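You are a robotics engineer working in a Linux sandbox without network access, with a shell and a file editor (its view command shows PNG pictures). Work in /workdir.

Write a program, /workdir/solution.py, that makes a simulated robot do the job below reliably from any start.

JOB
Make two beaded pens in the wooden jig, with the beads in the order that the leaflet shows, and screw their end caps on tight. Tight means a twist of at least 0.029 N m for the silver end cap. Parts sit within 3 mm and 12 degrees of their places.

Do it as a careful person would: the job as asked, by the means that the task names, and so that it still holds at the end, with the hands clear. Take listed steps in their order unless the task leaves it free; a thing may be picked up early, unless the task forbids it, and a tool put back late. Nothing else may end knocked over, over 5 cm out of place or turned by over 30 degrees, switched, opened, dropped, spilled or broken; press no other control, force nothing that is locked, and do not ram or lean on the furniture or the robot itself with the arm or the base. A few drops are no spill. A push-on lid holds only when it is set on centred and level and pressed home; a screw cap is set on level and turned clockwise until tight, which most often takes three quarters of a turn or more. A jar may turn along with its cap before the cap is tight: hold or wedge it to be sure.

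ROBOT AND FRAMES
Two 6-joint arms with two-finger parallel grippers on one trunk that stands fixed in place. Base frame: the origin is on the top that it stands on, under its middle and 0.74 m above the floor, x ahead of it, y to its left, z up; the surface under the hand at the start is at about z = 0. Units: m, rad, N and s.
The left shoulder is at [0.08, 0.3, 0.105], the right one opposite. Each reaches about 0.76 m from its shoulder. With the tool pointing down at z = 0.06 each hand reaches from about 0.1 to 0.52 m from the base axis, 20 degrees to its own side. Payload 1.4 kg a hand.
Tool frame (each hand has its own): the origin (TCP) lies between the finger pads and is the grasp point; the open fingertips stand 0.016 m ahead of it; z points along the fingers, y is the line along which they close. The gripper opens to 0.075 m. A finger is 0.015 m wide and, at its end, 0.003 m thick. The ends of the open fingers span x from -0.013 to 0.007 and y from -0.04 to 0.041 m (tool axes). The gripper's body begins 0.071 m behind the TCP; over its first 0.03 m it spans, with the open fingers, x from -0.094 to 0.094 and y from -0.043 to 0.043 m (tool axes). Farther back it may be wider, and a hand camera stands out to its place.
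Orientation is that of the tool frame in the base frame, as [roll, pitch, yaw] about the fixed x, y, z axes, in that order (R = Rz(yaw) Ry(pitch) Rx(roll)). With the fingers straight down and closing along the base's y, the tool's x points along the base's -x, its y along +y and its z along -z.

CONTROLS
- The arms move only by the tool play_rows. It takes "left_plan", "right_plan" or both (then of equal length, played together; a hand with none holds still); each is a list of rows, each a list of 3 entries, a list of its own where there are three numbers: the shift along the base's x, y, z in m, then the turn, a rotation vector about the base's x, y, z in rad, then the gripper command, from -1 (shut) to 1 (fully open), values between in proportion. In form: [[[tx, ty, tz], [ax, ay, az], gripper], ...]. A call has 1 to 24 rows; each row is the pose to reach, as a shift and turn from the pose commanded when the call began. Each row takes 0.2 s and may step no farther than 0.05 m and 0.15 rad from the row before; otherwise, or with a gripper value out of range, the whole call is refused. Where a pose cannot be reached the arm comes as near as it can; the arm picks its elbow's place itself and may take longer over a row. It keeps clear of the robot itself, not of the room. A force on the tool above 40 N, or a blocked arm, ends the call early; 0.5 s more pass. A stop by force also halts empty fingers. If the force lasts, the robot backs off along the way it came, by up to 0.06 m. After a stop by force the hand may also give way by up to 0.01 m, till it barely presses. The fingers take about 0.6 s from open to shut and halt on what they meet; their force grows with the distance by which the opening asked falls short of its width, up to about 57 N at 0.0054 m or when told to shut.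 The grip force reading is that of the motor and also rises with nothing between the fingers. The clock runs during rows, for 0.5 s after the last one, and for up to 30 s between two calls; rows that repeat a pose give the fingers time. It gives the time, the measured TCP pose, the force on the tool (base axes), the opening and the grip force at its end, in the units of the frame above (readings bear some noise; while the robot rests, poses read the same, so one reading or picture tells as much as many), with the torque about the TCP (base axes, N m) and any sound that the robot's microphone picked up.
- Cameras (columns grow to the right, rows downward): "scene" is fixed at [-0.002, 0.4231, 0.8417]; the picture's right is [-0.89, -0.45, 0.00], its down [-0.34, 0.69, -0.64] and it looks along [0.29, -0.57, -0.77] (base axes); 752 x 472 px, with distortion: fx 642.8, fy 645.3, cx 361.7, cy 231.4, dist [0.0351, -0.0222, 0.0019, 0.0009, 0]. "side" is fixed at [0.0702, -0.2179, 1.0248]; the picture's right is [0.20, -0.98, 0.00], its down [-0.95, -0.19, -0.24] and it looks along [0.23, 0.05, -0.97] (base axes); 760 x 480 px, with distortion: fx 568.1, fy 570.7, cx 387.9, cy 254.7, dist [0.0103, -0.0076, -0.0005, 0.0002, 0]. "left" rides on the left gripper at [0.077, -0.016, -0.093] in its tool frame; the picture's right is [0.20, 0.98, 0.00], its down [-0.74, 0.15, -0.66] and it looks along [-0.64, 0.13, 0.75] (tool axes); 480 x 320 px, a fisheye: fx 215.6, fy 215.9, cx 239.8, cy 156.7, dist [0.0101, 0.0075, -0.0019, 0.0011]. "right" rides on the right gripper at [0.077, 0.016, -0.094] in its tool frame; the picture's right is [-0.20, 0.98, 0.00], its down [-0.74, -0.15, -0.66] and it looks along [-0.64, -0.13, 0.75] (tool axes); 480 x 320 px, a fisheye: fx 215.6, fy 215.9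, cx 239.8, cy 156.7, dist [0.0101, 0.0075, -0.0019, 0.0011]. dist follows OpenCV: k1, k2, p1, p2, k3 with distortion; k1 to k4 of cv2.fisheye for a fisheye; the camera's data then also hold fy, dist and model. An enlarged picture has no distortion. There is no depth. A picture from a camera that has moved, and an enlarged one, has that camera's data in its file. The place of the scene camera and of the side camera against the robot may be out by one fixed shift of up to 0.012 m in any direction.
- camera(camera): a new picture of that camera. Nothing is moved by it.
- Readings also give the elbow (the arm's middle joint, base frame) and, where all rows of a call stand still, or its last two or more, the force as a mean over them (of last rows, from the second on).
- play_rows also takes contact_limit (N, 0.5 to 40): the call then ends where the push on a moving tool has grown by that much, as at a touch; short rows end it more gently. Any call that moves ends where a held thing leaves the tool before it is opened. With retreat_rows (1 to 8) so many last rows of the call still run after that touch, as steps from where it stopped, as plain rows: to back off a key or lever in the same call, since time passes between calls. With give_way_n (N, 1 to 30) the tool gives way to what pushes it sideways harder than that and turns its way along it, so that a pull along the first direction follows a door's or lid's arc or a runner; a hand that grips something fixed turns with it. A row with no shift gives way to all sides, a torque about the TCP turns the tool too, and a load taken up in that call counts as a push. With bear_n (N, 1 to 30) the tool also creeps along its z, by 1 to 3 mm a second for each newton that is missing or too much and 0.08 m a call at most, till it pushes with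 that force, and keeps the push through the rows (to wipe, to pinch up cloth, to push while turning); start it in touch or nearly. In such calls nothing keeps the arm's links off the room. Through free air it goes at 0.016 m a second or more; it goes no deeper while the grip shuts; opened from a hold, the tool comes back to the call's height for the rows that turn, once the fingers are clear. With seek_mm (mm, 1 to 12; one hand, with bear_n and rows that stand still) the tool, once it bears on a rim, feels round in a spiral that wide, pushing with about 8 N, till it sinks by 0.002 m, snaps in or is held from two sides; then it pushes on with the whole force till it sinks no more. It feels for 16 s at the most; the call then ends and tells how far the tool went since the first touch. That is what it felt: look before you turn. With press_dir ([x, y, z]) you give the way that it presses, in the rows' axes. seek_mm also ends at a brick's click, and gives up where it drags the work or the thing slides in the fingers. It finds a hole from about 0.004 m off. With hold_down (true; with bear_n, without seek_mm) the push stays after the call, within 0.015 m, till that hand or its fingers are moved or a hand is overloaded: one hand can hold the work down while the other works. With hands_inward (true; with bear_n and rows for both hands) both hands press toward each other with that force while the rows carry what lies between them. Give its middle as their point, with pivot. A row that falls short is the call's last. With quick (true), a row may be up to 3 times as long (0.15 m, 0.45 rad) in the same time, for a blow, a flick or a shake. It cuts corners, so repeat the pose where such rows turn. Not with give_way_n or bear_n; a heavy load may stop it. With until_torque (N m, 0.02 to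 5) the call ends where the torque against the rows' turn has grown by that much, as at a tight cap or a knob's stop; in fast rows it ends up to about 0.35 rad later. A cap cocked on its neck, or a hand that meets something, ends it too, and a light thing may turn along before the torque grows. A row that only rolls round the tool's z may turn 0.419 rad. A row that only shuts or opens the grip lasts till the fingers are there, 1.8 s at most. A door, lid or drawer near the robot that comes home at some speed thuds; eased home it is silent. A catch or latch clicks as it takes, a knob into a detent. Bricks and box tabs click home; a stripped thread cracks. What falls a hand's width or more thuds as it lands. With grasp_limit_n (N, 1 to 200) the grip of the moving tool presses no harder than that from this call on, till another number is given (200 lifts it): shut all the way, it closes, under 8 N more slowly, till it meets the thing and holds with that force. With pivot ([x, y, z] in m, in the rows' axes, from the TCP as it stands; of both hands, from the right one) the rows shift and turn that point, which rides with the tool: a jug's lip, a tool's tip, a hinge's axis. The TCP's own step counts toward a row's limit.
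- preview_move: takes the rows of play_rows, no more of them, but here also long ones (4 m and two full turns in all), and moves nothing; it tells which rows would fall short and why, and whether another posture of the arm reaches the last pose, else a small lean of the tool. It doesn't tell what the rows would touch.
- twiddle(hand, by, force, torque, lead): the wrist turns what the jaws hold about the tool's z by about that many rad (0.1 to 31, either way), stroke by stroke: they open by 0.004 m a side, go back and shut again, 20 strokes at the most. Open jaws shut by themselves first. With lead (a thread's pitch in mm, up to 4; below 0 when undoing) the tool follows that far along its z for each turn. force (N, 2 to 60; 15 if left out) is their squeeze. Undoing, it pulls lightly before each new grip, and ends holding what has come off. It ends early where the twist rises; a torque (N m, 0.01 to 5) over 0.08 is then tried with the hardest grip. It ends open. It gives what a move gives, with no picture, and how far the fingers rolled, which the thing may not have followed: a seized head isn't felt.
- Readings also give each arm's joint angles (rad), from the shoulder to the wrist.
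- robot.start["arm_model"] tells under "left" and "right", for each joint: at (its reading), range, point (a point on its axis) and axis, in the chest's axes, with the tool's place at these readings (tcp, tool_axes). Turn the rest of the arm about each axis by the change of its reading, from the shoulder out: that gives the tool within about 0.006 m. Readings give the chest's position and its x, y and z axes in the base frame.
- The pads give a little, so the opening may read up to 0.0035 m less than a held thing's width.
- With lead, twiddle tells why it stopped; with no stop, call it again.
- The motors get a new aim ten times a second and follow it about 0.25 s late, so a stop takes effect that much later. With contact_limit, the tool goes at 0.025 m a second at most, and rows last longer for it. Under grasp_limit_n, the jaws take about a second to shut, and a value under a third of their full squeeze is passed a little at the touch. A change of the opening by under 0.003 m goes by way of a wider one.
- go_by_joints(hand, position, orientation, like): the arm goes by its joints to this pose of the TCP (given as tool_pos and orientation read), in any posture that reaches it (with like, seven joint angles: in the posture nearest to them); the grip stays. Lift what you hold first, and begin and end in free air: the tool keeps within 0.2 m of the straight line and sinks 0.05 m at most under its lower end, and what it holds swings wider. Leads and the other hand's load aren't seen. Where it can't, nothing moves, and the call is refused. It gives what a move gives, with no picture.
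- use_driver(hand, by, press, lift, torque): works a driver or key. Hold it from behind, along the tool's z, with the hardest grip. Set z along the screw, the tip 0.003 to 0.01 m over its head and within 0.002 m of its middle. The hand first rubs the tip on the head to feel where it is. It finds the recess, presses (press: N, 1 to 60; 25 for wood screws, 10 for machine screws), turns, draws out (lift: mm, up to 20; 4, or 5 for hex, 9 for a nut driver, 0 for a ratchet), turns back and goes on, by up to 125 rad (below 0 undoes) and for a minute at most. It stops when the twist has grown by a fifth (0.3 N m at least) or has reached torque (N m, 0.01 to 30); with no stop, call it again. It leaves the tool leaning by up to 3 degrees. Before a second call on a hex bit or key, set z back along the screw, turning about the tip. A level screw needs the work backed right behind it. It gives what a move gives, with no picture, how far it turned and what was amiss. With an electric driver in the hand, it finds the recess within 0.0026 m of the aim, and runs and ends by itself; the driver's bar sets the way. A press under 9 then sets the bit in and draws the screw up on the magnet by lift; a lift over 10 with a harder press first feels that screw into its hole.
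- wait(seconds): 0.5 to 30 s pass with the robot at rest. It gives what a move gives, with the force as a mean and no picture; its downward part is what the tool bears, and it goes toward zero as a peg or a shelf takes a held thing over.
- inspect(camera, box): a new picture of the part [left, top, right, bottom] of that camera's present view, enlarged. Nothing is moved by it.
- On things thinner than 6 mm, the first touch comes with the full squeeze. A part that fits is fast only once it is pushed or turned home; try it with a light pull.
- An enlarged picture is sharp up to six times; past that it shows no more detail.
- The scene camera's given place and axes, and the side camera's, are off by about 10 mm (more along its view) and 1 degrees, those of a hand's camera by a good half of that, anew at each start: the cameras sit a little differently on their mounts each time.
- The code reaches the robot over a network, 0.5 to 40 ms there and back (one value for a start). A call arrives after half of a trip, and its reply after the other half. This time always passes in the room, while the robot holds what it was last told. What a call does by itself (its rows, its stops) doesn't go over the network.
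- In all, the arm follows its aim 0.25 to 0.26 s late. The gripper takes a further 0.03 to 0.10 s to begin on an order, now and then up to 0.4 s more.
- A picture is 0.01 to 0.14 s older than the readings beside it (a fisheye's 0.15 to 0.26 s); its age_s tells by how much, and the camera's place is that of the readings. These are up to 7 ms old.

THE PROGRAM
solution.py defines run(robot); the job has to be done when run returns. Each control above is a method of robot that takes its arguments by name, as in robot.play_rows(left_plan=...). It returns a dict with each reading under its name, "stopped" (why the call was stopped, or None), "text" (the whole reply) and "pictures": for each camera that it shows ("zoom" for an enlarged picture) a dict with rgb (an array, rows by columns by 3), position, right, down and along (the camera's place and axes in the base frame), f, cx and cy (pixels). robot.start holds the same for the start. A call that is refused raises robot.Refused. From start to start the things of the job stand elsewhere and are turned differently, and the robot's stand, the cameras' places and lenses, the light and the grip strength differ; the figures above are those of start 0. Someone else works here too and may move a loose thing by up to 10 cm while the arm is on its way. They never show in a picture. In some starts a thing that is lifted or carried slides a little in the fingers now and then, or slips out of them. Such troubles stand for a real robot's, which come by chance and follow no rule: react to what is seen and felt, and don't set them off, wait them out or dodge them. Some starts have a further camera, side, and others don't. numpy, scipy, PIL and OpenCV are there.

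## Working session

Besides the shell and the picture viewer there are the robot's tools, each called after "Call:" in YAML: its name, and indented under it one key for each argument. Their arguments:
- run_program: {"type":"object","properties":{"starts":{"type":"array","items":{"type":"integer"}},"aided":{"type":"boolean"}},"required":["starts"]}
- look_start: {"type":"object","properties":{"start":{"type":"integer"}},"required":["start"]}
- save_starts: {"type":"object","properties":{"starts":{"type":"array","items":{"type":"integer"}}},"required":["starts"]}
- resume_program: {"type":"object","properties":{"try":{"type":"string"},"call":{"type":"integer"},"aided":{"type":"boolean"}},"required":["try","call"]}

Start 0 reads:
time: 0.0
left_tool_pos: [0.398, 0.2958, 0.1168]
left_orientation: [-3.134, -0.012, -3.142]
left_contact_force: [-1.2, 0.1, -0.2]
left_torque: [-0.01, 0.01, 0.01]
left_gripper_width: 0.0751
left_finger_force: 0.0
left_joint angles: [0.009, 0.443, 0.0, 1.318, 1.395, 1.564, 0.009]
left_elbow: [0.1925, 0.2952, 0.3449]
right_tool_pos: [0.3964, -0.296, 0.1222]
right_orientation: [3.136, -0.031, -3.141]
right_contact_force: [-0.6, -0.4, 0.1]
right_torque: [-0.02, -0.03, 0.03]
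right_gripper_width: 0.0748
right_finger_force: 0.1
right_joint angles: [0.007, 0.457, 0.0, 1.279, 1.438, 1.564, 0.007]
right_elbow: [0.1967, -0.3016, 0.3412]
chest position: [-0.0, 0.0, 0.1049]
chest axes: [[1.0, 0.0, 0.0], [0.0, 1.0, 0.0], [0.0, 0.0, 1.0]]
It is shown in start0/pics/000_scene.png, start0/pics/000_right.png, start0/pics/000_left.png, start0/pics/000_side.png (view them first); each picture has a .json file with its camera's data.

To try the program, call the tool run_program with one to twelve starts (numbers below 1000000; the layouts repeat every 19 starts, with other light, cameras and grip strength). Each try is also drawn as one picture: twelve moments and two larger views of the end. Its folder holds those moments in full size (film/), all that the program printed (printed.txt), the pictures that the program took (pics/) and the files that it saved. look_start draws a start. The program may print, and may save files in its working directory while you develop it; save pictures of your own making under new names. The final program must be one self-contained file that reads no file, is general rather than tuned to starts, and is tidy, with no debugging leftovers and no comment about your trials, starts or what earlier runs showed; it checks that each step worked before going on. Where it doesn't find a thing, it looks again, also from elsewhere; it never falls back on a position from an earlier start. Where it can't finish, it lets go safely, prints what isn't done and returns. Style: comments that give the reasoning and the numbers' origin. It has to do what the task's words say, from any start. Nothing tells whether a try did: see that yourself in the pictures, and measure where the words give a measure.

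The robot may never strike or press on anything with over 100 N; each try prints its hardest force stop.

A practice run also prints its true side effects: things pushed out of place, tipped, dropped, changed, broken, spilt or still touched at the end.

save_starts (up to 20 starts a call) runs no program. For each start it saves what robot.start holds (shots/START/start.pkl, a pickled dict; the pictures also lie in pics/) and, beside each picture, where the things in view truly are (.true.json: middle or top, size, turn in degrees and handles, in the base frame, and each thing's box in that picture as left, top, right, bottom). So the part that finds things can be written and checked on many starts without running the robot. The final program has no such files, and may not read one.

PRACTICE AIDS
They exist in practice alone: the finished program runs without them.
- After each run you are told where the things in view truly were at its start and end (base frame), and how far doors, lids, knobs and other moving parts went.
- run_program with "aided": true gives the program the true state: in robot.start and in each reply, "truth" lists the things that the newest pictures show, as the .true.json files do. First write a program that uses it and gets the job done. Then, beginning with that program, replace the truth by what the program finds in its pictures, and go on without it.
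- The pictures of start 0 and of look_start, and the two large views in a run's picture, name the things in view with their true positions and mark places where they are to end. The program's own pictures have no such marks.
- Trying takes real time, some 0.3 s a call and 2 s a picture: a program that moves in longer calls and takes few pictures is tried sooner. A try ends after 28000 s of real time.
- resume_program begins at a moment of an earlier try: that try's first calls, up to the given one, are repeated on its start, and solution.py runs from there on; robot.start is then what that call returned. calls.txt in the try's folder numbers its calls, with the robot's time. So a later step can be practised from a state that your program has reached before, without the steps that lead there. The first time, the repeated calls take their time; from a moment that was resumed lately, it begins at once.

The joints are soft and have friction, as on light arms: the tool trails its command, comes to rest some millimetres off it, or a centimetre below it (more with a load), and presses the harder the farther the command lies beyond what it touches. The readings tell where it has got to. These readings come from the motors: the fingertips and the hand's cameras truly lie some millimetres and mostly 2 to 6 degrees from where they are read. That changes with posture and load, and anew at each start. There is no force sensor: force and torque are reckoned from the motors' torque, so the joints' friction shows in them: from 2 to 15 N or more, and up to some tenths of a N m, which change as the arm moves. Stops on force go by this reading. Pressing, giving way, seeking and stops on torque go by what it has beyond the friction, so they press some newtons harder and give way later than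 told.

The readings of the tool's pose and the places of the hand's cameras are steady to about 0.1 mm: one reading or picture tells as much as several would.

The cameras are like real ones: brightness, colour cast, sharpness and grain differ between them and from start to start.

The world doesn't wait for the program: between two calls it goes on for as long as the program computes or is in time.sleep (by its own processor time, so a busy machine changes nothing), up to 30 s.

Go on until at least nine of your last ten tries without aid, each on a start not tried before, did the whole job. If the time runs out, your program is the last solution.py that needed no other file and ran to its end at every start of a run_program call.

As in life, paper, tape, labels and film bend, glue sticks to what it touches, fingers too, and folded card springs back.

```bash
cd /workdir; ls -laR . | head -50; nproc; free -g; python3 -c "import cv2, numpy, scipy; print(cv2.__version__, numpy.__version__, scipy.__version__)"
```

```text
.:
total 16
drwxr-xr-x  4 agent agent 4096 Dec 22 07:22 .
drwxr-xr-x 22 root  root  4096 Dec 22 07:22 ..
drwxr-xr-x  2 agent agent 4096 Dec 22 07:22 pics
drwxr-xr-x  3 agent agent 4096 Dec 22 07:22 start0

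./pics:
total 8
drwxr-xr-x 2 agent agent 4096 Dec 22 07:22 .
drwxr-xr-x 4 agent agent 4096 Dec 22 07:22 ..

./start0:
total 12
drwxr-xr-x 3 agent agent 4096 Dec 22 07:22 .
drwxr-xr-x 4 agent agent 4096 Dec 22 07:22 ..
drwxr-xr-x 2 agent agent 4096 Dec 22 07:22 pics

./start0/pics:
total 1392
drwxr-xr-x 2 agent agent   4096 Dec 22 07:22 .
drwxr-xr-x 3 agent agent   4096 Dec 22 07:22 ..
-rw-r--r-- 1 agent agent    273 Jan  1  1970 000_left.json
-rw-r--r-- 1 agent agent 209737 Jan  1  1970 000_left.png
-rw-r--r-- 1 agent agent    273 Jan  1  1970 000_right.json
-rw-r--r-- 1 agent agent 189795 Jan  1  1970 000_right.png
-rw-r--r-- 1 agent agent    276 Jan  1  1970 000_scene.json
-rw-r--r-- 1 agent agent 498264 Jan  1  1970 000_scene.png
-rw-r--r-- 1 agent agent    277 Jan  1  1970 000_side.json
-rw-r--r-- 1 agent agent 491755 Jan  1  1970 000_side.png
2
               total        used        free      shared  buff/cache   available
Mem:               3           0           3           0           0           3
Swap:              0           0           0
4.12.0 2.3.5 1.16.1
```

View /workdir/start0/pics/000_scene.png

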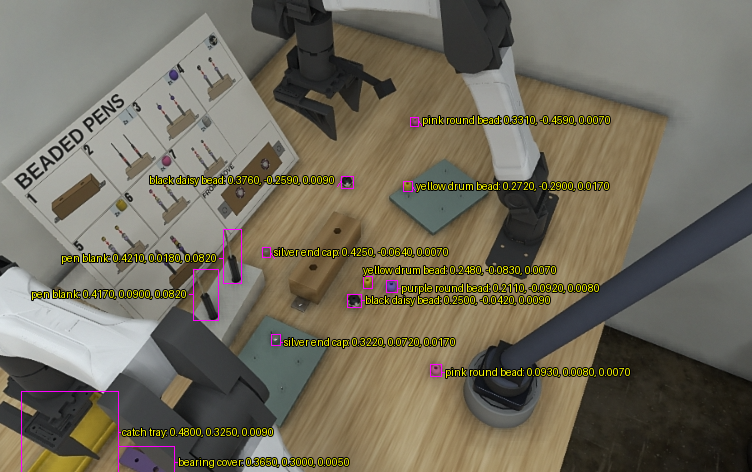

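View /workdir/start0/pics/000_side.png

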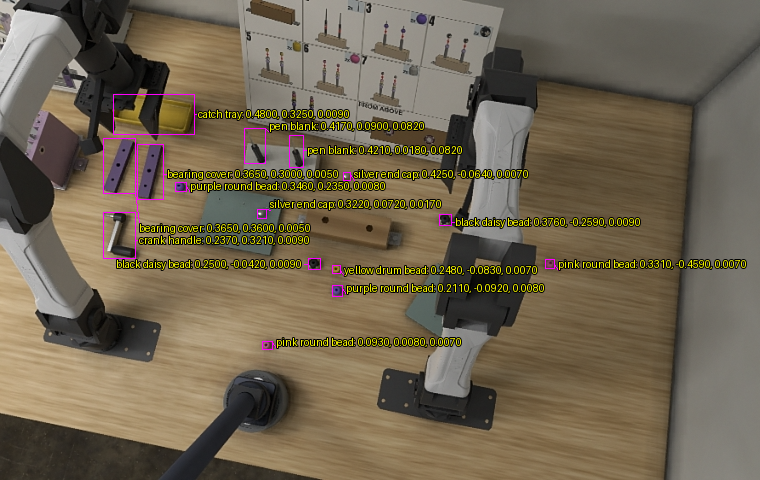

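View /workdir/start0/pics/000_left.png

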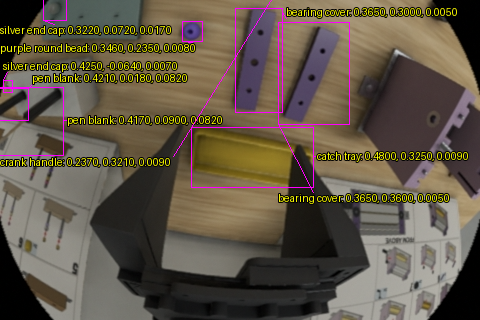

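View /workdir/start0/pics/000_right.png

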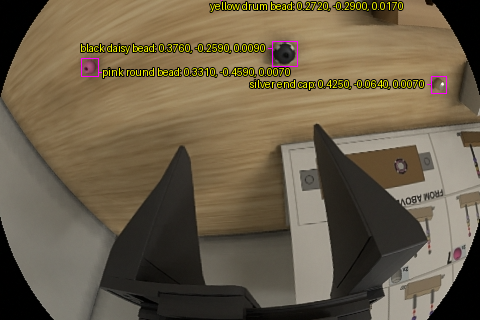

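Call:
save_starts:
  starts: [0,1,2,3,4,5,6,7,8,9,10,11,12,13,14,15,16,17,18]

```text
shots/0: start.pkl, pics/000_scene.true.json, pics/000_right.true.json, pics/000_left.true.json, pics/000_side.true.json
shots/1: start.pkl, pics/000_scene.true.json, pics/000_right.true.json, pics/000_left.true.json, pics/000_side.true.json
shots/2: start.pkl, pics/000_scene.true.json, pics/000_right.true.json, pics/000_left.true.json, pics/000_side.true.json
shots/3: start.pkl, pics/000_scene.true.json, pics/000_right.true.json, pics/000_left.true.json, pics/000_side.true.json
shots/4: start.pkl, pics/000_scene.true.json, pics/000_right.true.json, pics/000_left.true.json, pics/000_side.true.json
shots/5: start.pkl, pics/000_scene.true.json, pics/000_right.true.json, pics/000_left.true.json, pics/000_side.true.json
shots/6: start.pkl, pics/000_scene.true.json, pics/000_right.true.json, pics/000_left.true.json, pics/000_side.true.json
shots/7: start.pkl, pics/000_scene.true.json, pics/000_right.true.json, pics/000_left.true.json, pics/000_side.true.json
shots/8: start.pkl, pics/000_scene.true.json, pics/000_right.true.json, pics/000_left.true.json, pics/000_side.true.json
shots/9: start.pkl, pics/000_scene.true.json, pics/000_right.true.json, pics/000_left.true.json, pics/000_side.true.json
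shots/10: start.pkl, pics/000_scene.true.json, pics/000_right.true.json, pics/000_left.true.json, pics/000_side.true.json
shots/11: start.pkl, pics/000_scene.true.json, pics/000_right.true.json, pics/000_left.true.json, pics/000_side.true.json
shots/12: start.pkl, pics/000_scene.true.json, pics/000_right.true.json, pics/000_left.true.json, pics/000_side.true.json
shots/13: start.pkl, pics/000_scene.true.json, pics/000_right.true.json, pics/000_left.true.json, pics/000_side.true.json
shots/14: start.pkl, pics/000_scene.true.json, pics/000_right.true.json, pics/000_left.true.json, pics/000_side.true.json
shots/15: start.pkl, pics/000_scene.true.json, pics/000_right.true.json, pics/000_left.true.json, pics/000_side.true.json
shots/16: start.pkl, pics/000_scene.true.json, pics/000_right.true.json, pics/000_left.true.json, pics/000_side.true.json
shots/17: start.pkl, pics/000_scene.true.json, pics/000_right.true.json, pics/000_left.true.json, pics/000_side.true.json
shots/18: start.pkl, pics/000_scene.true.json, pics/000_right.true.json, pics/000_left.true.json, pics/000_side.true.json
```

```bash
cd /workdir; cat start0/pics/*.json; ls shots shots/0 shots/0/pics
```

```text
{"position": [0.3205, 0.281, 0.211], "right": [-0.2035, 0.9791, -0.0037], "down": [0.7467, 0.1577, 0.6463], "along": [0.6333, 0.1288, -0.7632], "f": 215.6, "cx": 239.8, "cy": 156.7, "fy": 215.9, "dist": [0.0101, 0.0075, -0.0019, 0.0011], "model": "fisheye", "age_s": 0.182}{"position": [0.3214, -0.2804, 0.2187], "right": [0.2016, 0.9794, 0.0], "down": [0.7593, -0.1564, 0.6316], "along": [0.6187, -0.1273, -0.7753], "f": 215.6, "cx": 239.8, "cy": 156.7, "fy": 215.9, "dist": [0.0101, 0.0075, -0.0019, 0.0011], "model": "fisheye", "age_s": 0.169}{"position": [-0.002, 0.4231, 0.8417], "right": [-0.8932, -0.4497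, 0.0], "down": [-0.3449, 0.685, -0.6418], "along": [0.2886, -0.5732, -0.7669], "f": 642.8, "cx": 361.7, "cy": 231.4, "fy": 645.3, "dist": [0.0351, -0.0222, 0.0019, 0.0009, 0], "model": "radial", "age_s": 0.032}{"position": [0.0702, -0.2179, 1.0248], "right": [0.1973, -0.9803, 0.0], "down": [-0.9524, -0.1916, -0.237], "along": [0.2323, 0.0468, -0.9715], "f": 568.1, "cx": 387.9, "cy": 254.7, "fy": 570.7, "dist": [0.0103, -0.0076, -0.0005, 0.0002, 0], "model": "radial", "age_s": 0.048}shots:
0
1
10
11
12
13
14
15
16
17
18
2
3
4
5
6
7
8
9

shots/0:
pics
start.pkl

shots/0/pics:
000_left.json
000_left.png
000_left.true.json
000_right.json
000_right.png
000_right.true.json
000_scene.json
000_scene.png
000_scene.true.json
000_side.json
000_side.png
000_side.true.json
```

```bash
cd /workdir; python3 -c "
import pickle,json
s=pickle.load(open('shots/0/start.pkl','rb'))
for k,v in s.items():
    if k=='pictures':
        for c,p in v.items(): print(c,{a:(b.shape if hasattr(b,'shape') and a=='rgb' else b) for a,b in p.items()})
    else: print(k,repr(v))
"; cat shots/0/pics/000_side.true.json
```

```text
stopped None
text 'time: 0.0\nleft_tool_pos: [0.398, 0.2958, 0.1168]\nleft_orientation: [-3.134, -0.012, -3.142]\nleft_contact_force: [-1.2, 0.1, -0.2]\nleft_torque: [-0.01, 0.01, 0.01]\nleft_gripper_width: 0.0751\nleft_finger_force: 0.0\nleft_joint angles: [0.009, 0.443, 0.0, 1.318, 1.395, 1.564, 0.009]\nleft_elbow: [0.1925, 0.2952, 0.3449]\nright_tool_pos: [0.3964, -0.296, 0.1222]\nright_orientation: [3.136, -0.031, -3.141]\nright_contact_force: [-0.6, -0.4, 0.1]\nright_torque: [-0.02, -0.03, 0.03]\nright_gripper_width: 0.0748\nright_finger_force: 0.1\nright_joint angles: [0.007, 0.457, 0.0, 1.279, 1.438, 1.564, 0.007]\nright_elbow: [0.1967, -0.3016, 0.3412]\nchest position: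 [-0.0, 0.0, 0.1049]\nchest axes: [[1.0, 0.0, 0.0], [0.0, 1.0, 0.0], [0.0, 0.0, 1.0]]'
time 0.0
left_tool_pos [0.398, 0.2958, 0.1168]
left_orientation [-3.134, -0.012, -3.142]
left_contact_force [-1.2, 0.1, -0.2]
left_torque [-0.01, 0.01, 0.01]
left_gripper_width 0.0751
left_finger_force 0.0
left_joint angles [0.009, 0.443, 0.0, 1.318, 1.395, 1.564, 0.009]
left_elbow [0.1925, 0.2952, 0.3449]
right_tool_pos [0.3964, -0.296, 0.1222]
right_orientation [3.136, -0.031, -3.141]
right_contact_force [-0.6, -0.4, 0.1]
right_torque [-0.02, -0.03, 0.03]
right_gripper_width 0.0748
right_finger_force 0.1
right_joint angles [0.007, 0.457, 0.0, 1.279, 1.438, 1.564, 0.007]
right_elbow [0.1967, -0.3016, 0.3412]
chest position [-0.0, 0.0, 0.1049]
chest axes [[1.0, 0.0, 0.0], [0.0, 1.0, 0.0], [0.0, 0.0, 1.0]]
scene {'position': array([-0.002 ,  0.4231,  0.8417]), 'right': array([-0.8932, -0.4497,  0.    ]), 'down': array([-0.3449,  0.685 , -0.6418]), 'along': array([ 0.2886, -0.5732, -0.7669]), 'f': 642.8, 'cx': 361.7, 'cy': 231.4, 'fy': 645.3, 'dist': array([ 0.0351, -0.0222,  0.0019,  0.0009,  0.    ]), 'model': 'radial', 'age_s': 0.032, 'rgb': (472, 752, 3)}
right {'position': array([ 0.3214, -0.2804,  0.2187]), 'right': array([0.2016, 0.9794, 0.    ]), 'down': array([ 0.7593, -0.1564,  0.6316]), 'along': array([ 0.6187, -0.1273, -0.7753]), 'f': 215.6, 'cx': 239.8, 'cy': 156.7, 'fy': 215.9, 'dist': array([ 0.0101,  0.0075, -0.0019,  0.0011]), 'model': 'fisheye', 'age_s': 0.169, 'rgb': (320, 480, 3)}
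left {'position': array([0.3205, 0.281 , 0.211 ]), 'right': array([-0.2035,  0.9791, -0.0037]), 'down': array([0.7467, 0.1577, 0.6463]), 'along': array([ 0.6333,  0.1288, -0.7632]), 'f': 215.6, 'cx': 239.8, 'cy': 156.7, 'fy': 215.9, 'dist': array([ 0.0101,  0.0075, -0.0019,  0.0011]), 'model': 'fisheye', 'age_s': 0.182, 'rgb': (320, 480, 3)}
side {'position': array([ 0.0702, -0.2179,  1.0248]), 'right': array([ 0.1973, -0.9803,  0.    ]), 'down': array([-0.9524, -0.1916, -0.237 ]), 'along': array([ 0.2323,  0.0468, -0.9715]), 'f': 568.1, 'cx': 387.9, 'cy': 254.7, 'fy': 570.7, 'dist': array([ 0.0103, -0.0076, -0.0005,  0.0002,  0.    ]), 'model': 'radial', 'age_s': 0.048, 'rgb': (480, 760, 3)}
arm_model {'left': {'at': [0.00838, 0.44279, 0.0, 1.31703, 1.39452, 1.56416, 0.00785], 'range': [[-2.58309, 3.01942], [-1.53589, 2.05949], [0.0, 0.0], [0.03491, 3.05433], [-1.53589, 1.53589], [0.03491, 3.10669], [-2.05949, 2.05949]], 'point': [[0.06, 0.3, -0.0409], [0.08, 0.2998, 0.0], [0.08, 0.2998, 0.0], [0.1931, 0.2989, 0.2386], [0.445, 0.2968, 0.2515], [0.4836, 0.2965, 0.177], [0.4436, 0.2966, 0.1422]], 'axis': [[0.0, 0.0, -1.0], [0.0084, 1.0, 0.0], [0.0, 0.0, 0.0], [0.0084, 1.0, 0.0], [0.0084, 1.0, 0.0], [0.9999, -0.0084, -0.0126], [0.0127, 0.0065, 0.9999]], 'slides': [False, False, False, False, False, False, False], 'tcp': [0.398, 0.2957, 0.0118], 'tool_axes': [[-0.9999, 0.0005, 0.0127], [0.0004, 1.0, -0.0065], [-0.0127, -0.0065, -0.9999]]}, 'right': {'at': [0.00733, 0.45693, 0.0, 1.27898, 1.4378, 1.56451, 0.00698], 'range': [[-2.58309, 3.01942], [-1.53589, 2.05949], [0.0, 0.0], [0.03491, 3.05433], [-1.53589, 1.53589], [0.03491, 3.10669], [-2.05949, 2.05949]], 'point': [[0.06, -0.3, -0.0409], [0.08, -0.2998, 0.0], [0.08, -0.2998, 0.0], [0.1965, -0.299, 0.237], [0.448, -0.2972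, 0.2559], [0.4851, -0.2969, 0.1807], [0.4445, -0.297, 0.1467]], 'axis': [[0.0, 0.0, 1.0], [-0.0073, 1.0, 0.0], [0.0, 0.0, 0.0], [-0.0073, 1.0, 0.0], [-0.0073, 1.0, 0.0], [-0.9995, -0.0073, 0.032], [-0.032, 0.006, -0.9995]], 'slides': [False, False, False, False, False, False, False], 'tcp': [0.3963, -0.2962, 0.0171], 'tool_axes': [[-0.9995, -0.0003, 0.032], [-0.0001, 1.0, 0.006], [-0.032, 0.006, -0.9995]]}}
{"time_s": 0.0, "things": [{"name": "pen blank", "centre": [0.417, 0.09, 0.082], "size": [0.013, 0.011, 0.153], "yaw": -85.0, "tilt": 1, "foot_top_z": [0.005, 0.158], "box": [244, 128, 265, 163]}, {"name": "purple round bead", "centre": [0.346, 0.235, 0.008], "size": [0.019, 0.019, 0.015], "yaw": 160.0, "tilt": 0, "foot_top_z": [0.0, 0.015], "box": [175, 182, 186, 191]}, {"name": "black daisy bead", "centre": [0.25, -0.042, 0.009], "size": [0.022, 0.022, 0.018], "yaw": -87.0, "tilt": 0, "foot_top_z": [0.0, 0.018], "box": [308, 258, 320, 269]}, {"name": "yellow drum bead", "centre": [0.248, -0.083, 0.007], "size": [0.016, 0.016, 0.014], "yaw": 98.0, "tilt": 0, "foot_top_z": [0.0, 0.014], "box": [332, 265, 340, 273]}, {"name": "pink round bead", "centre": [0.093, 0.008, 0.007], "size": [0.017, 0.017, 0.013], "yaw": 30.0, "tilt": 0, "foot_top_z": [0.0, 0.013], "box": [262, 341, 272, 349]}, {"name": "pen blank", "centre": [0.421, 0.018, 0.082], "size": [0.013, 0.011, 0.153], "yaw": -85.0, "tilt": 1, "foot_top_z": [0.005, 0.158], "box": [289, 135, 303, 167]}, {"name": "purple round bead", "centre": [0.211, -0.092, 0.008], "size": [0.019, 0.019, 0.015], "yaw": 100.0, "tilt": 0, "foot_top_z": [0.0, 0.015], "box": [332, 285, 342, 296]}, {"name": "black daisy bead", "centre": [0.376, -0.259, 0.009], "size": [0.022, 0.022, 0.018], "yaw": -11.0, "tilt": 0, "foot_top_z": [0.0, 0.018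], "box": [439, 214, 451, 225]}, {"name": "yellow drum bead", "centre": [0.272, -0.29, 0.017], "size": [0.016, 0.016, 0.014], "yaw": 130.0, "tilt": 0, "foot_top_z": [0.01, 0.024]}, {"name": "pink round bead", "centre": [0.331, -0.459, 0.007], "size": [0.017, 0.017, 0.013], "yaw": 139.0, "tilt": 0, "foot_top_z": [0.0, 0.013], "box": [545, 259, 554, 268]}, {"name": "silver end cap", "centre": [0.322, 0.072, 0.017], "size": [0.013, 0.013, 0.013], "yaw": -45.0, "tilt": 0, "foot_top_z": [0.01, 0.023], "box": [257, 209, 266, 218]}, {"name": "silver end cap", "centre": [0.425, -0.064, 0.007], "size": [0.013, 0.013, 0.013], "yaw": 18.0, "tilt": 0, "foot_top_z": [0.0, 0.013], "box": [343, 172, 350, 180]}, {"name": "bearing cover", "centre": [0.365, 0.3, 0.005], "size": [0.022, 0.104, 0.01], "yaw": -87.0, "tilt": 0, "foot_top_z": [0.0, 0.01], "box": [137, 144, 163, 199]}, {"name": "bearing cover", "centre": [0.365, 0.36, 0.005], "size": [0.022, 0.104, 0.01], "yaw": -93.0, "tilt": 0, "foot_top_z": [0.0, 0.01], "box": [103, 138, 135, 193]}, {"name": "catch tray", "centre": [0.48, 0.325, 0.009], "size": [0.145, 0.058, 0.018], "yaw": -90.0, "tilt": 0, "foot_top_z": [0.0, 0.018], "box": [113, 94, 194, 134]}, {"name": "crank handle", "centre": [0.237, 0.321, 0.009], "size": [0.076, 0.018, 0.078], "yaw": -90.0, "tilt": 90, "foot_top_z": [0.0, 0.018], "box": [103, 212, 135, 258]}]}
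```

```bash
cd /workdir; mkdir -p tmp; python3 -c "
import cv2,numpy as np
ims=[cv2.imread(f'shots/{i}/pics/000_scene.png') for i in range(19)]
print([i.shape for i in ims])
ims=[cv2.resize(i,(752,472)) for i in ims]
for i,im in enumerate(ims): cv2.putText(im,str(i),(5,30),0,1,(0,0,255),2)
ims.append(ims[0]*0)
for k in range(0,20,4):
    cv2.imwrite(f'tmp/scene{k//4}.png',np.vstack([np.hstack(ims[k:k+2]),np.hstack(ims[k+2:k+4])]))
"
```

```text
[(472, 752, 3), (472, 752, 3), (472, 752, 3), (472, 752, 3), (472, 752, 3), (472, 752, 3), (472, 752, 3), (472, 752, 3), (472, 752, 3), (472, 752, 3), (472, 752, 3), (472, 752, 3), (472, 752, 3), (472, 752, 3), (472, 752, 3), (472, 752, 3), (472, 752, 3), (472, 752, 3), (472, 752, 3)]
```

View /workdir/tmp/scene0.png

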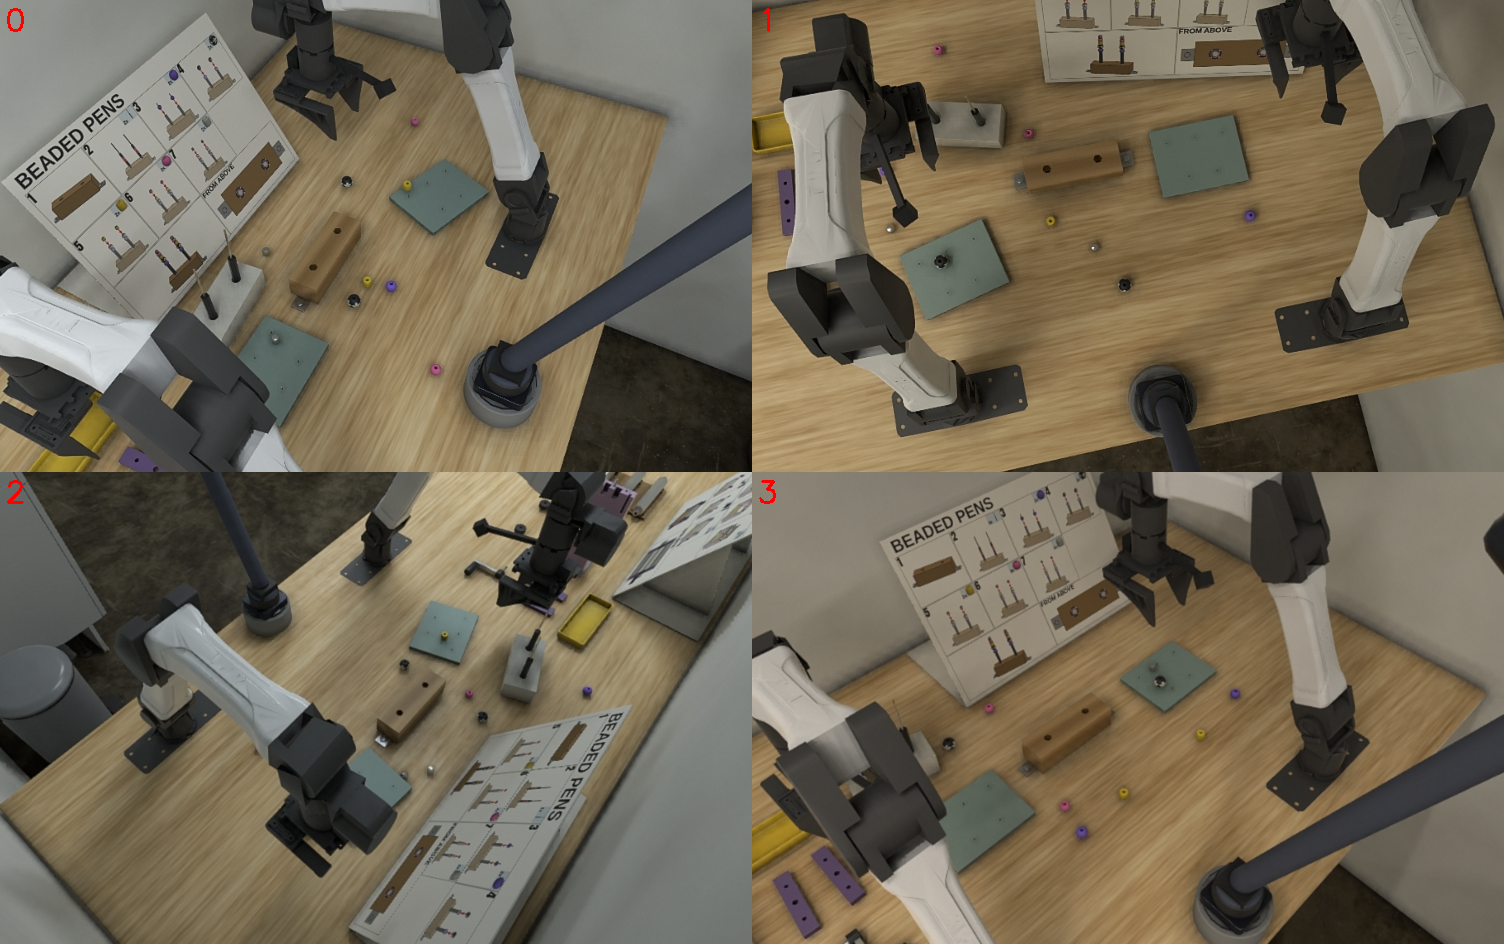

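View /workdir/tmp/scene1.png

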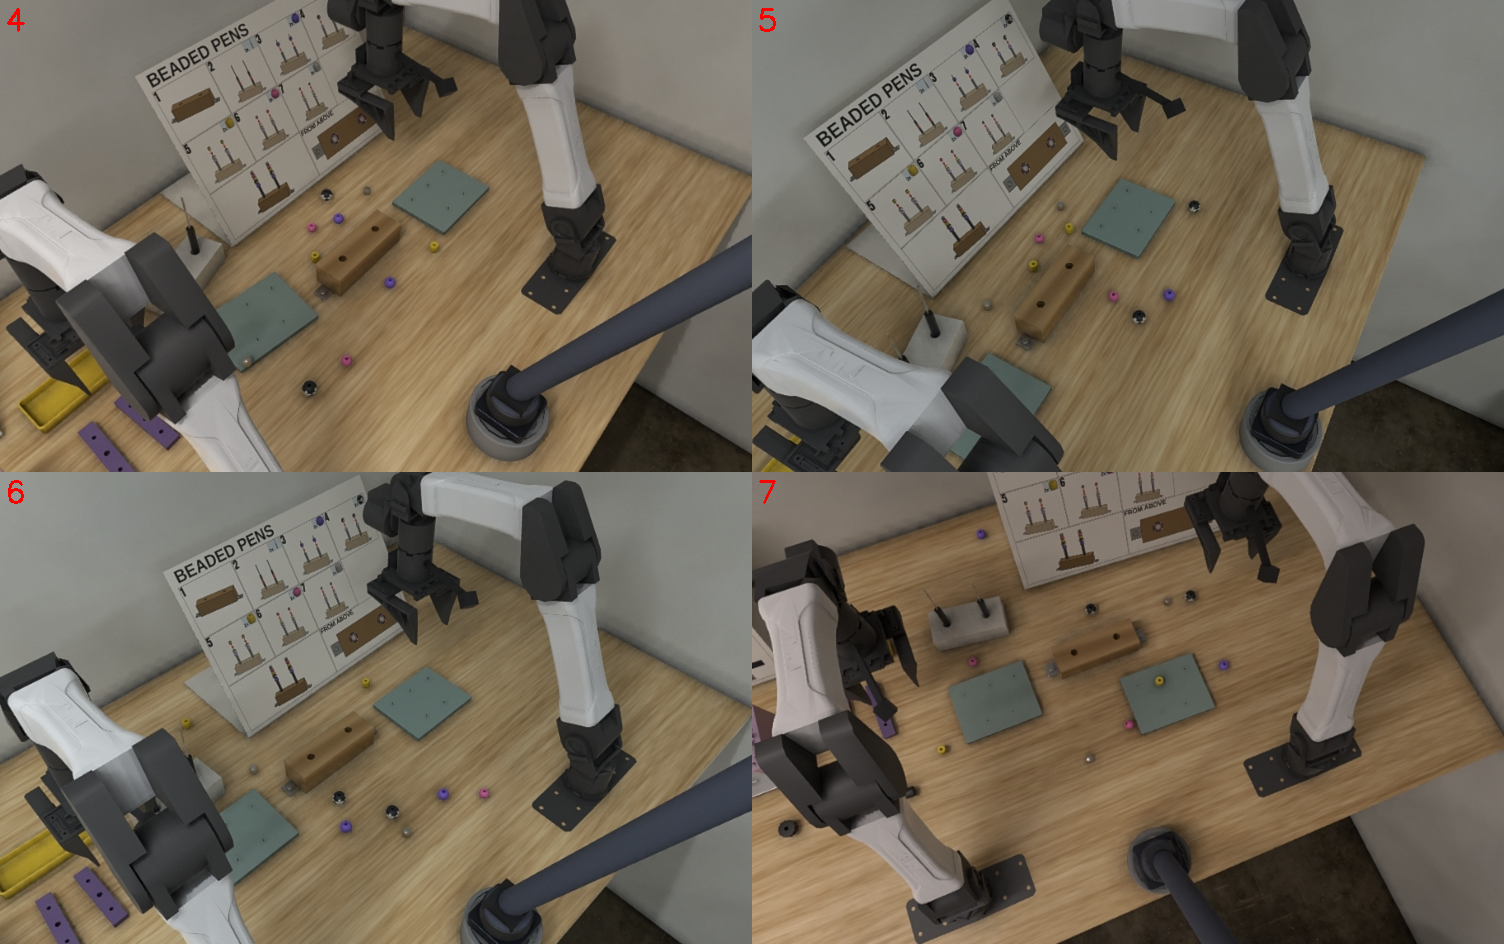

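View /workdir/tmp/scene2.png

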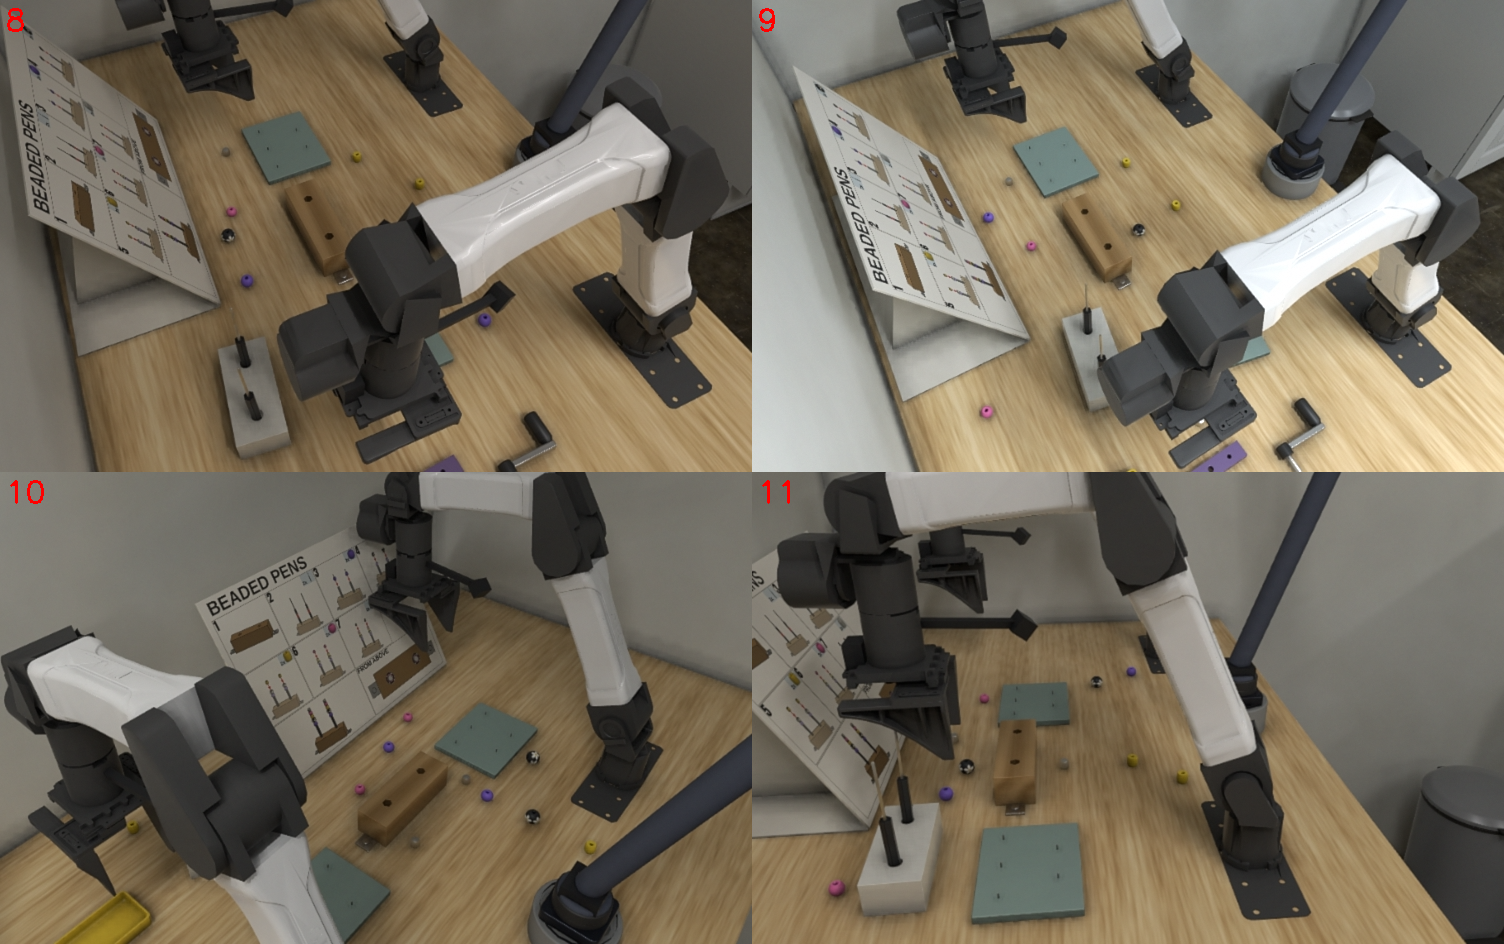

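```bash
cd /workdir; python3 -c "
import json,glob,pickle
for i in range(19):
    s=pickle.load(open(f'shots/{i}/start.pkl','rb'))
    T={}
    for f in glob.glob(f'shots/{i}/pics/*.true.json'):
        for t in json.load(open(f))['things']:
            T[(t['name'],tuple(t['centre']))]=t
    print(i,list(s['pictures']),s['pictures']['scene']['position'], s['left_tool_pos'],s['right_tool_pos'])
    print('   ','; '.join(f\"{k[0][:9]} {k[1][0]*1000:.0f},{k[1][1]*1000:.0f},{k[1][2]*1000:.0f}\"+(f\" t{t.get('tilt')}\" if t.get('tilt') else '') for k,t in sorted(T.items()) if any(w in k[0] for w in ['bead','cap','pen','jig'])))
    print('   other:',sorted(set(k[0] for k in T if not any(w in k[0] for w in ['bead','cap','pen']))))
"
```

```text
0 ['scene', 'right', 'left', 'side'] [-0.002   0.4231  0.8417] [0.398, 0.2958, 0.1168] [0.3964, -0.296, 0.1222]
    black dai 250,-42,9; black dai 376,-259,9; pen blank 417,90,82 t1; pen blank 421,18,82 t1; pink roun 93,8,7; pink roun 331,-459,7; purple ro 211,-92,8; purple ro 346,235,8; silver en 322,72,17; silver en 425,-64,7; yellow dr 248,-83,7; yellow dr 272,-290,17
   other: ['bearing cover', 'catch tray', 'crank handle']
1 ['scene', 'right', 'left', 'side'] [0.1229 0.0524 0.9965] [0.3944, 0.2963, 0.1155] [0.3991, -0.2953, 0.1205]
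    bead boar 257,273,8; bead boar 355,-140,8; black dai 178,19,9; black dai 271,288,19; pen blank 469,185,82 t1; pen blank 489,254,82 t1; pen blank 479,220,20; pink roun 447,119,7; pink roun 615,237,7; purple ro 244,-198,8; purple ro 434,353,8; silver en 245,52,7; silver en 340,360,7; yellow dr 300,112,7; yellow dr 468,317,7
   other: ['bearing cover']
2 ['scene', 'right', 'left', 'side'] [ 0.6184 -0.4529  0.8747] [0.3953, 0.2957, 0.1164] [0.3956, -0.2963, 0.1223]
    bead boar 315,210,8; bead boar 412,-183,8; black dai 303,84,9; black dai 491,81,9; pen blank 483,256,82 t1; pen blank 506,188,82 t1; pen blank 494,222,20; pink roun 211,-235,7; pink roun 443,109,7; purple ro 183,-159,8; purple ro 616,264,8; silver en 448,-108,7 t107; silver en 479,-71,7; yellow dr 326,191,17; yellow dr 386,-292,7
   other: ['bearing cover']
3 ['scene', 'right', 'left', 'side'] [-0.1503  0.3739  0.8327] [0.3976, 0.2958, 0.1069] [0.3977, -0.2965, 0.1206]
    bead boar 358,-266,8; black dai 350,-234,19; black dai 499,109,9; pen blank 503,170,82 t1; pen blank 518,240,82 t1; pen blank 510,205,20; pink roun 279,51,7; pink roun 517,15,7; purple ro 227,63,8; purple ro 246,-316,8; silver en 368,271,7; silver en 386,-253,17; yellow dr 227,-202,7; yellow dr 232,-28,7
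   other: ['bearing cover']
4 ['scene', 'right', 'left', 'side'] [-0.0991  0.4083  0.8208] [0.3976, 0.2962, 0.1074] [0.3969, -0.2961, 0.1207]
    bead boar 305,-290,8; black dai 229,130,9; black dai 458,-159,9; pen blank 492,153,82 t1; pen blank 510,83,82 t1; pink roun 219,65,7; pink roun 427,-88,7; purple ro 256,-82,8; purple ro 406,-131,8; silver en 322,159,17; silver en 412,-215,7; yellow dr 245,-185,7; yellow dr 379,-44,7
   other: ['bearing cover', 'catch tray']
5 ['scene', 'right', 'left', 'side'] [0.0313 0.3999 0.8679] [0.3957, 0.2959, 0.1187] [0.3963, -0.2959, 0.1242]
    bead boar 355,-240,8; black dai 246,-70,9; black dai 267,-313,9; pen blank 464,183,82 t1; pen blank 480,113,82 t1; pink roun 299,-85,7; pink roun 463,-124,7; purple ro 224,-129,8; purple ro 562,213,8; silver en 461,25,7; silver en 471,-202,7; yellow dr 430,-166,7; yellow dr 440,-72,7
   other: ['bearing cover', 'crank handle']
6 ['scene', 'right', 'left', 'side'] [-0.139   0.3667  0.8345] [0.3957, 0.2959, 0.1148] [0.3972, -0.2959, 0.1205]
    bead boar 355,-240,8; black dai 229,-35,9; black dai 304,6,9; pen blank 463,227,82 t1; pen blank 467,155,82 t1; pen blank 464,191,20; pink roun 155,-164,7; pink roun 535,247,7; purple ro 198,-116,8; purple ro 260,33,8; silver en 191,-26,7; silver en 443,67,7; yellow dr 457,-199,7; yellow dr 601,90,7
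   other: ['bearing cover']
7 ['scene', 'right', 'left', 'side'] [0.0194 0.0786 0.9556] [0.3977, 0.2956, 0.1099] [0.3989, -0.2983, 0.1266]
    bead boar 355,160,8; black dai 412,-245,9; black dai 456,-62,9; pen blank 501,119,82 t1; pen blank 513,190,82 t1; pink roun 227,-44,8 t54; pink roun 440,173,7; purple ro 264,-245,8; purple ro 684,76,8; silver en 197,43,7; silver en 419,-201,7; yellow dr 277,-122,17; yellow dr 306,272,7
   other: ['bearing cover', 'crank handle']
8 ['scene', 'right', 'left', 'side'] [0.5678 0.5498 0.7642] [0.3939, 0.2962, 0.1165] [0.3972, -0.2959, 0.1206]
    bead boar 355,-240,8; black dai 474,158,9; black dai 502,-92,9; pen blank 545,137,82 t1; pen blank 557,208,82 t1; pink roun 328,27,7; pink roun 482,-137,7; purple ro 234,197,8; purple ro 503,-2,8; silver en 238,26,7; silver en 450,-270,7; yellow dr 193,-62,7; yellow dr 257,-162,7
   other: ['bearing cover', 'crank handle']
9 ['scene', 'right', 'left', 'side'] [0.6162 0.4735 0.7961] [0.3962, 0.2956, 0.1153] [0.3973, -0.2959, 0.1205]
    bead boar 355,-240,8; black dai 302,-26,9; black dai 421,249,9; pen blank 468,113,82 t1; pen blank 483,183,82 t1; pink roun 473,-83,7; pink roun 639,141,7; purple ro 327,182,18; purple ro 513,-172,8; silver en 391,291,7; silver en 450,-233,7; yellow dr 218,-41,7; yellow dr 243,-171,7
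   other: ['bearing cover', 'crank handle']
10 ['scene', 'right', 'left', 'side'] [-0.0983  0.4941  0.7024] [0.3971, 0.2962, 0.1146] [0.3977, -0.2959, 0.1203]
    black dai 119,-133,9; black dai 174,-241,10 t102; pen blank 399,130,82 t1; pen blank 432,194,82 t1; pen blank 415,163,20; pink roun 342,-22,7; pink roun 384,-202,7; purple ro 189,-129,8; purple ro 364,-122,8; silver en 222,6,7; silver en 231,-139,7; yellow dr 34,-134,7; yellow dr 543,232,7
   other: ['bearing cover', 'catch tray', 'leaflet']
11 ['scene', 'right', 'left', 'side'] [0.2776 0.8636 0.4736] [0.3867, 0.2208, 0.1309] [0.3973, -0.2956, 0.1207]
    bead boar 305,-90,8; bead boar 305,310,8; black dai 199,-156,9; black dai 393,102,9; pen blank 437,257,82 t1; pen blank 439,329,82 t1; pen blank 437,293,20; pink roun 388,-113,7; pink roun 501,321,7; purple ro 133,-198,8; purple ro 413,162,8; silver en 262,103,7; silver en 421,15,7; yellow dr 108,152,7; yellow dr 169,105,7
   other: ['leaflet']
12 ['scene', 'right', 'left', 'side'] [-0.2053  0.5082  0.6344] [0.399, 0.2956, 0.1207] [0.3977, -0.2957, 0.1204]
    black dai 214,283,9; black dai 351,-158,9; pen blank 394,124,82 t1; pen blank 397,196,82 t1; pen blank 395,160,20; pink roun 299,286,7; pink roun 311,-162,7; purple ro 386,-83,8; purple ro 402,-45,8; silver en 232,-135,7; silver en 325,-81,7; yellow dr 217,46,7; yellow dr 257,-387,7
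   other: ['bearing cover', 'catch tray']
13 ['scene', 'right', 'left', 'side'] [ 0.0474 -0.2305  0.9409] [0.3984, 0.2958, 0.1228] [0.395, -0.2958, 0.1231]
    bead boar 273,306,8; black dai 307,326,19; black dai 398,-140,9; pen blank 441,237,82 t1; pen blank 471,302,82 t1; pen blank 456,270,20; pink roun 289,200,7; pink roun 367,-31,7; purple ro 167,367,8; purple ro 357,-203,8; silver en 359,371,6 t90; silver en 396,56,7; yellow dr 100,26,7; yellow dr 235,180,7
   other: ['bearing cover', 'catch tray']
14 ['scene', 'right', 'left', 'side'] [-0.1188  0.4596  0.751 ] [0.3982, 0.2959, 0.1047] [0.3975, -0.2962, 0.1203]
    bead boar 355,-340,8; black dai 203,90,9; black dai 209,-328,9; pen blank 489,-10,82 t1; pen blank 494,61,82 t1; pink roun 251,-73,7; pink roun 272,71,7; purple ro 257,-397,8; purple ro 680,-14,8; silver en 234,-243,7; silver en 406,149,7; yellow dr 298,-135,7; yellow dr 354,58,17
   other: ['bearing cover', 'crank handle']
15 ['scene', 'right', 'left', 'side'] [0.1124 0.0602 1.0458] [0.3968, 0.2955, 0.1151] [0.3972, -0.2958, 0.1205]
    bead boar 321,-242,8; black dai 221,-310,9; black dai 278,294,9; pen blank 421,159,82 t1; pen blank 446,227,82 t1; pen blank 434,193,20; pink roun 375,54,7; pink roun 379,-6,7; purple ro 208,-247,8; purple ro 245,-108,8; silver en 226,-12,7; silver en 379,-166,6 t90; yellow dr 223,72,7; yellow dr 388,-94,7
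   other: ['bearing cover', 'leaflet']
16 ['scene', 'right', 'left', 'side'] [-0.0619 -0.0081  0.6258] [0.397, 0.2958, 0.1139] [0.3981, -0.2961, 0.12]
    bead boar 355,-190,8; bead boar 373,242,8; black dai 327,-335,9; black dai 442,108,9; pen blank 484,183,82 t1; pen blank 491,255,82 t1; pen blank 487,219,20; pink roun 426,8,7; pink roun 620,190,7; purple ro 270,153,8; purple ro 433,-182,8; silver en 297,12,7; silver en 439,-74,7; yellow dr 266,-143,7; yellow dr 336,290,17
   other: ['bearing cover']
17 ['scene', 'right', 'left', 'side'] [-0.2514  0.5455  0.6075] [0.3933, 0.2955, 0.1163] [0.3961, -0.296, 0.1218]
    bead boar 355,-240,8; black dai 255,-297,9; black dai 394,283,9; pen blank 511,198,82 t1; pen blank 542,132,82 t1; pink roun 222,-46,7; pink roun 246,1,7; purple ro 443,288,8; purple ro 465,-236,8; silver en 159,-134,7; silver en 187,36,7; yellow dr 232,-181,7; yellow dr 319,26,7
   other: ['bearing cover', 'crank handle']
18 ['scene', 'right', 'left', 'side'] [0.6099 0.4701 0.8044] [0.3963, 0.2965, 0.1152] [0.3976, -0.2965, 0.1203]
    bead boar 338,297,8; bead boar 355,-140,8; black dai 348,277,19; black dai 448,29,9; pen blank 469,217,82 t1; pen blank 491,286,82 t1; pen blank 480,252,20; pink roun 187,-76,7; pink roun 289,139,7; purple ro 308,292,18; purple ro 339,-249,8; silver en 201,98,7; silver en 538,132,7; yellow dr 405,-254,7; yellow dr 614,168,7
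   other: ['bearing cover']
```

```bash
cd /workdir; cat > solution.py <<'E'
import cv2, numpy as np
def sv(n,r,k='zoom'):
    p=r['pictures'][k]
    print(n,{a:(b.shape if a=='rgb' else b) for a,b in p.items()})
def run(robot):
    for t in robot.start.get('truth',[]): print(t)
    for n,(c,b) in enumerate([('scene',[0,0,310,310]),('scene',[170,200,290,330]),('scene',[280,200,410,320]),('scene',[380,150,500,240]),('scene',[230,305,340,400]),('right',[255,25,315,85]),('right',[410,55,470,115]),('left',[0,60,110,150])]):
        r=robot.inspect(camera=c,box=b); sv(n,r)
    print(r['text']); print(r.keys())
E
```

```text
(no output)
```

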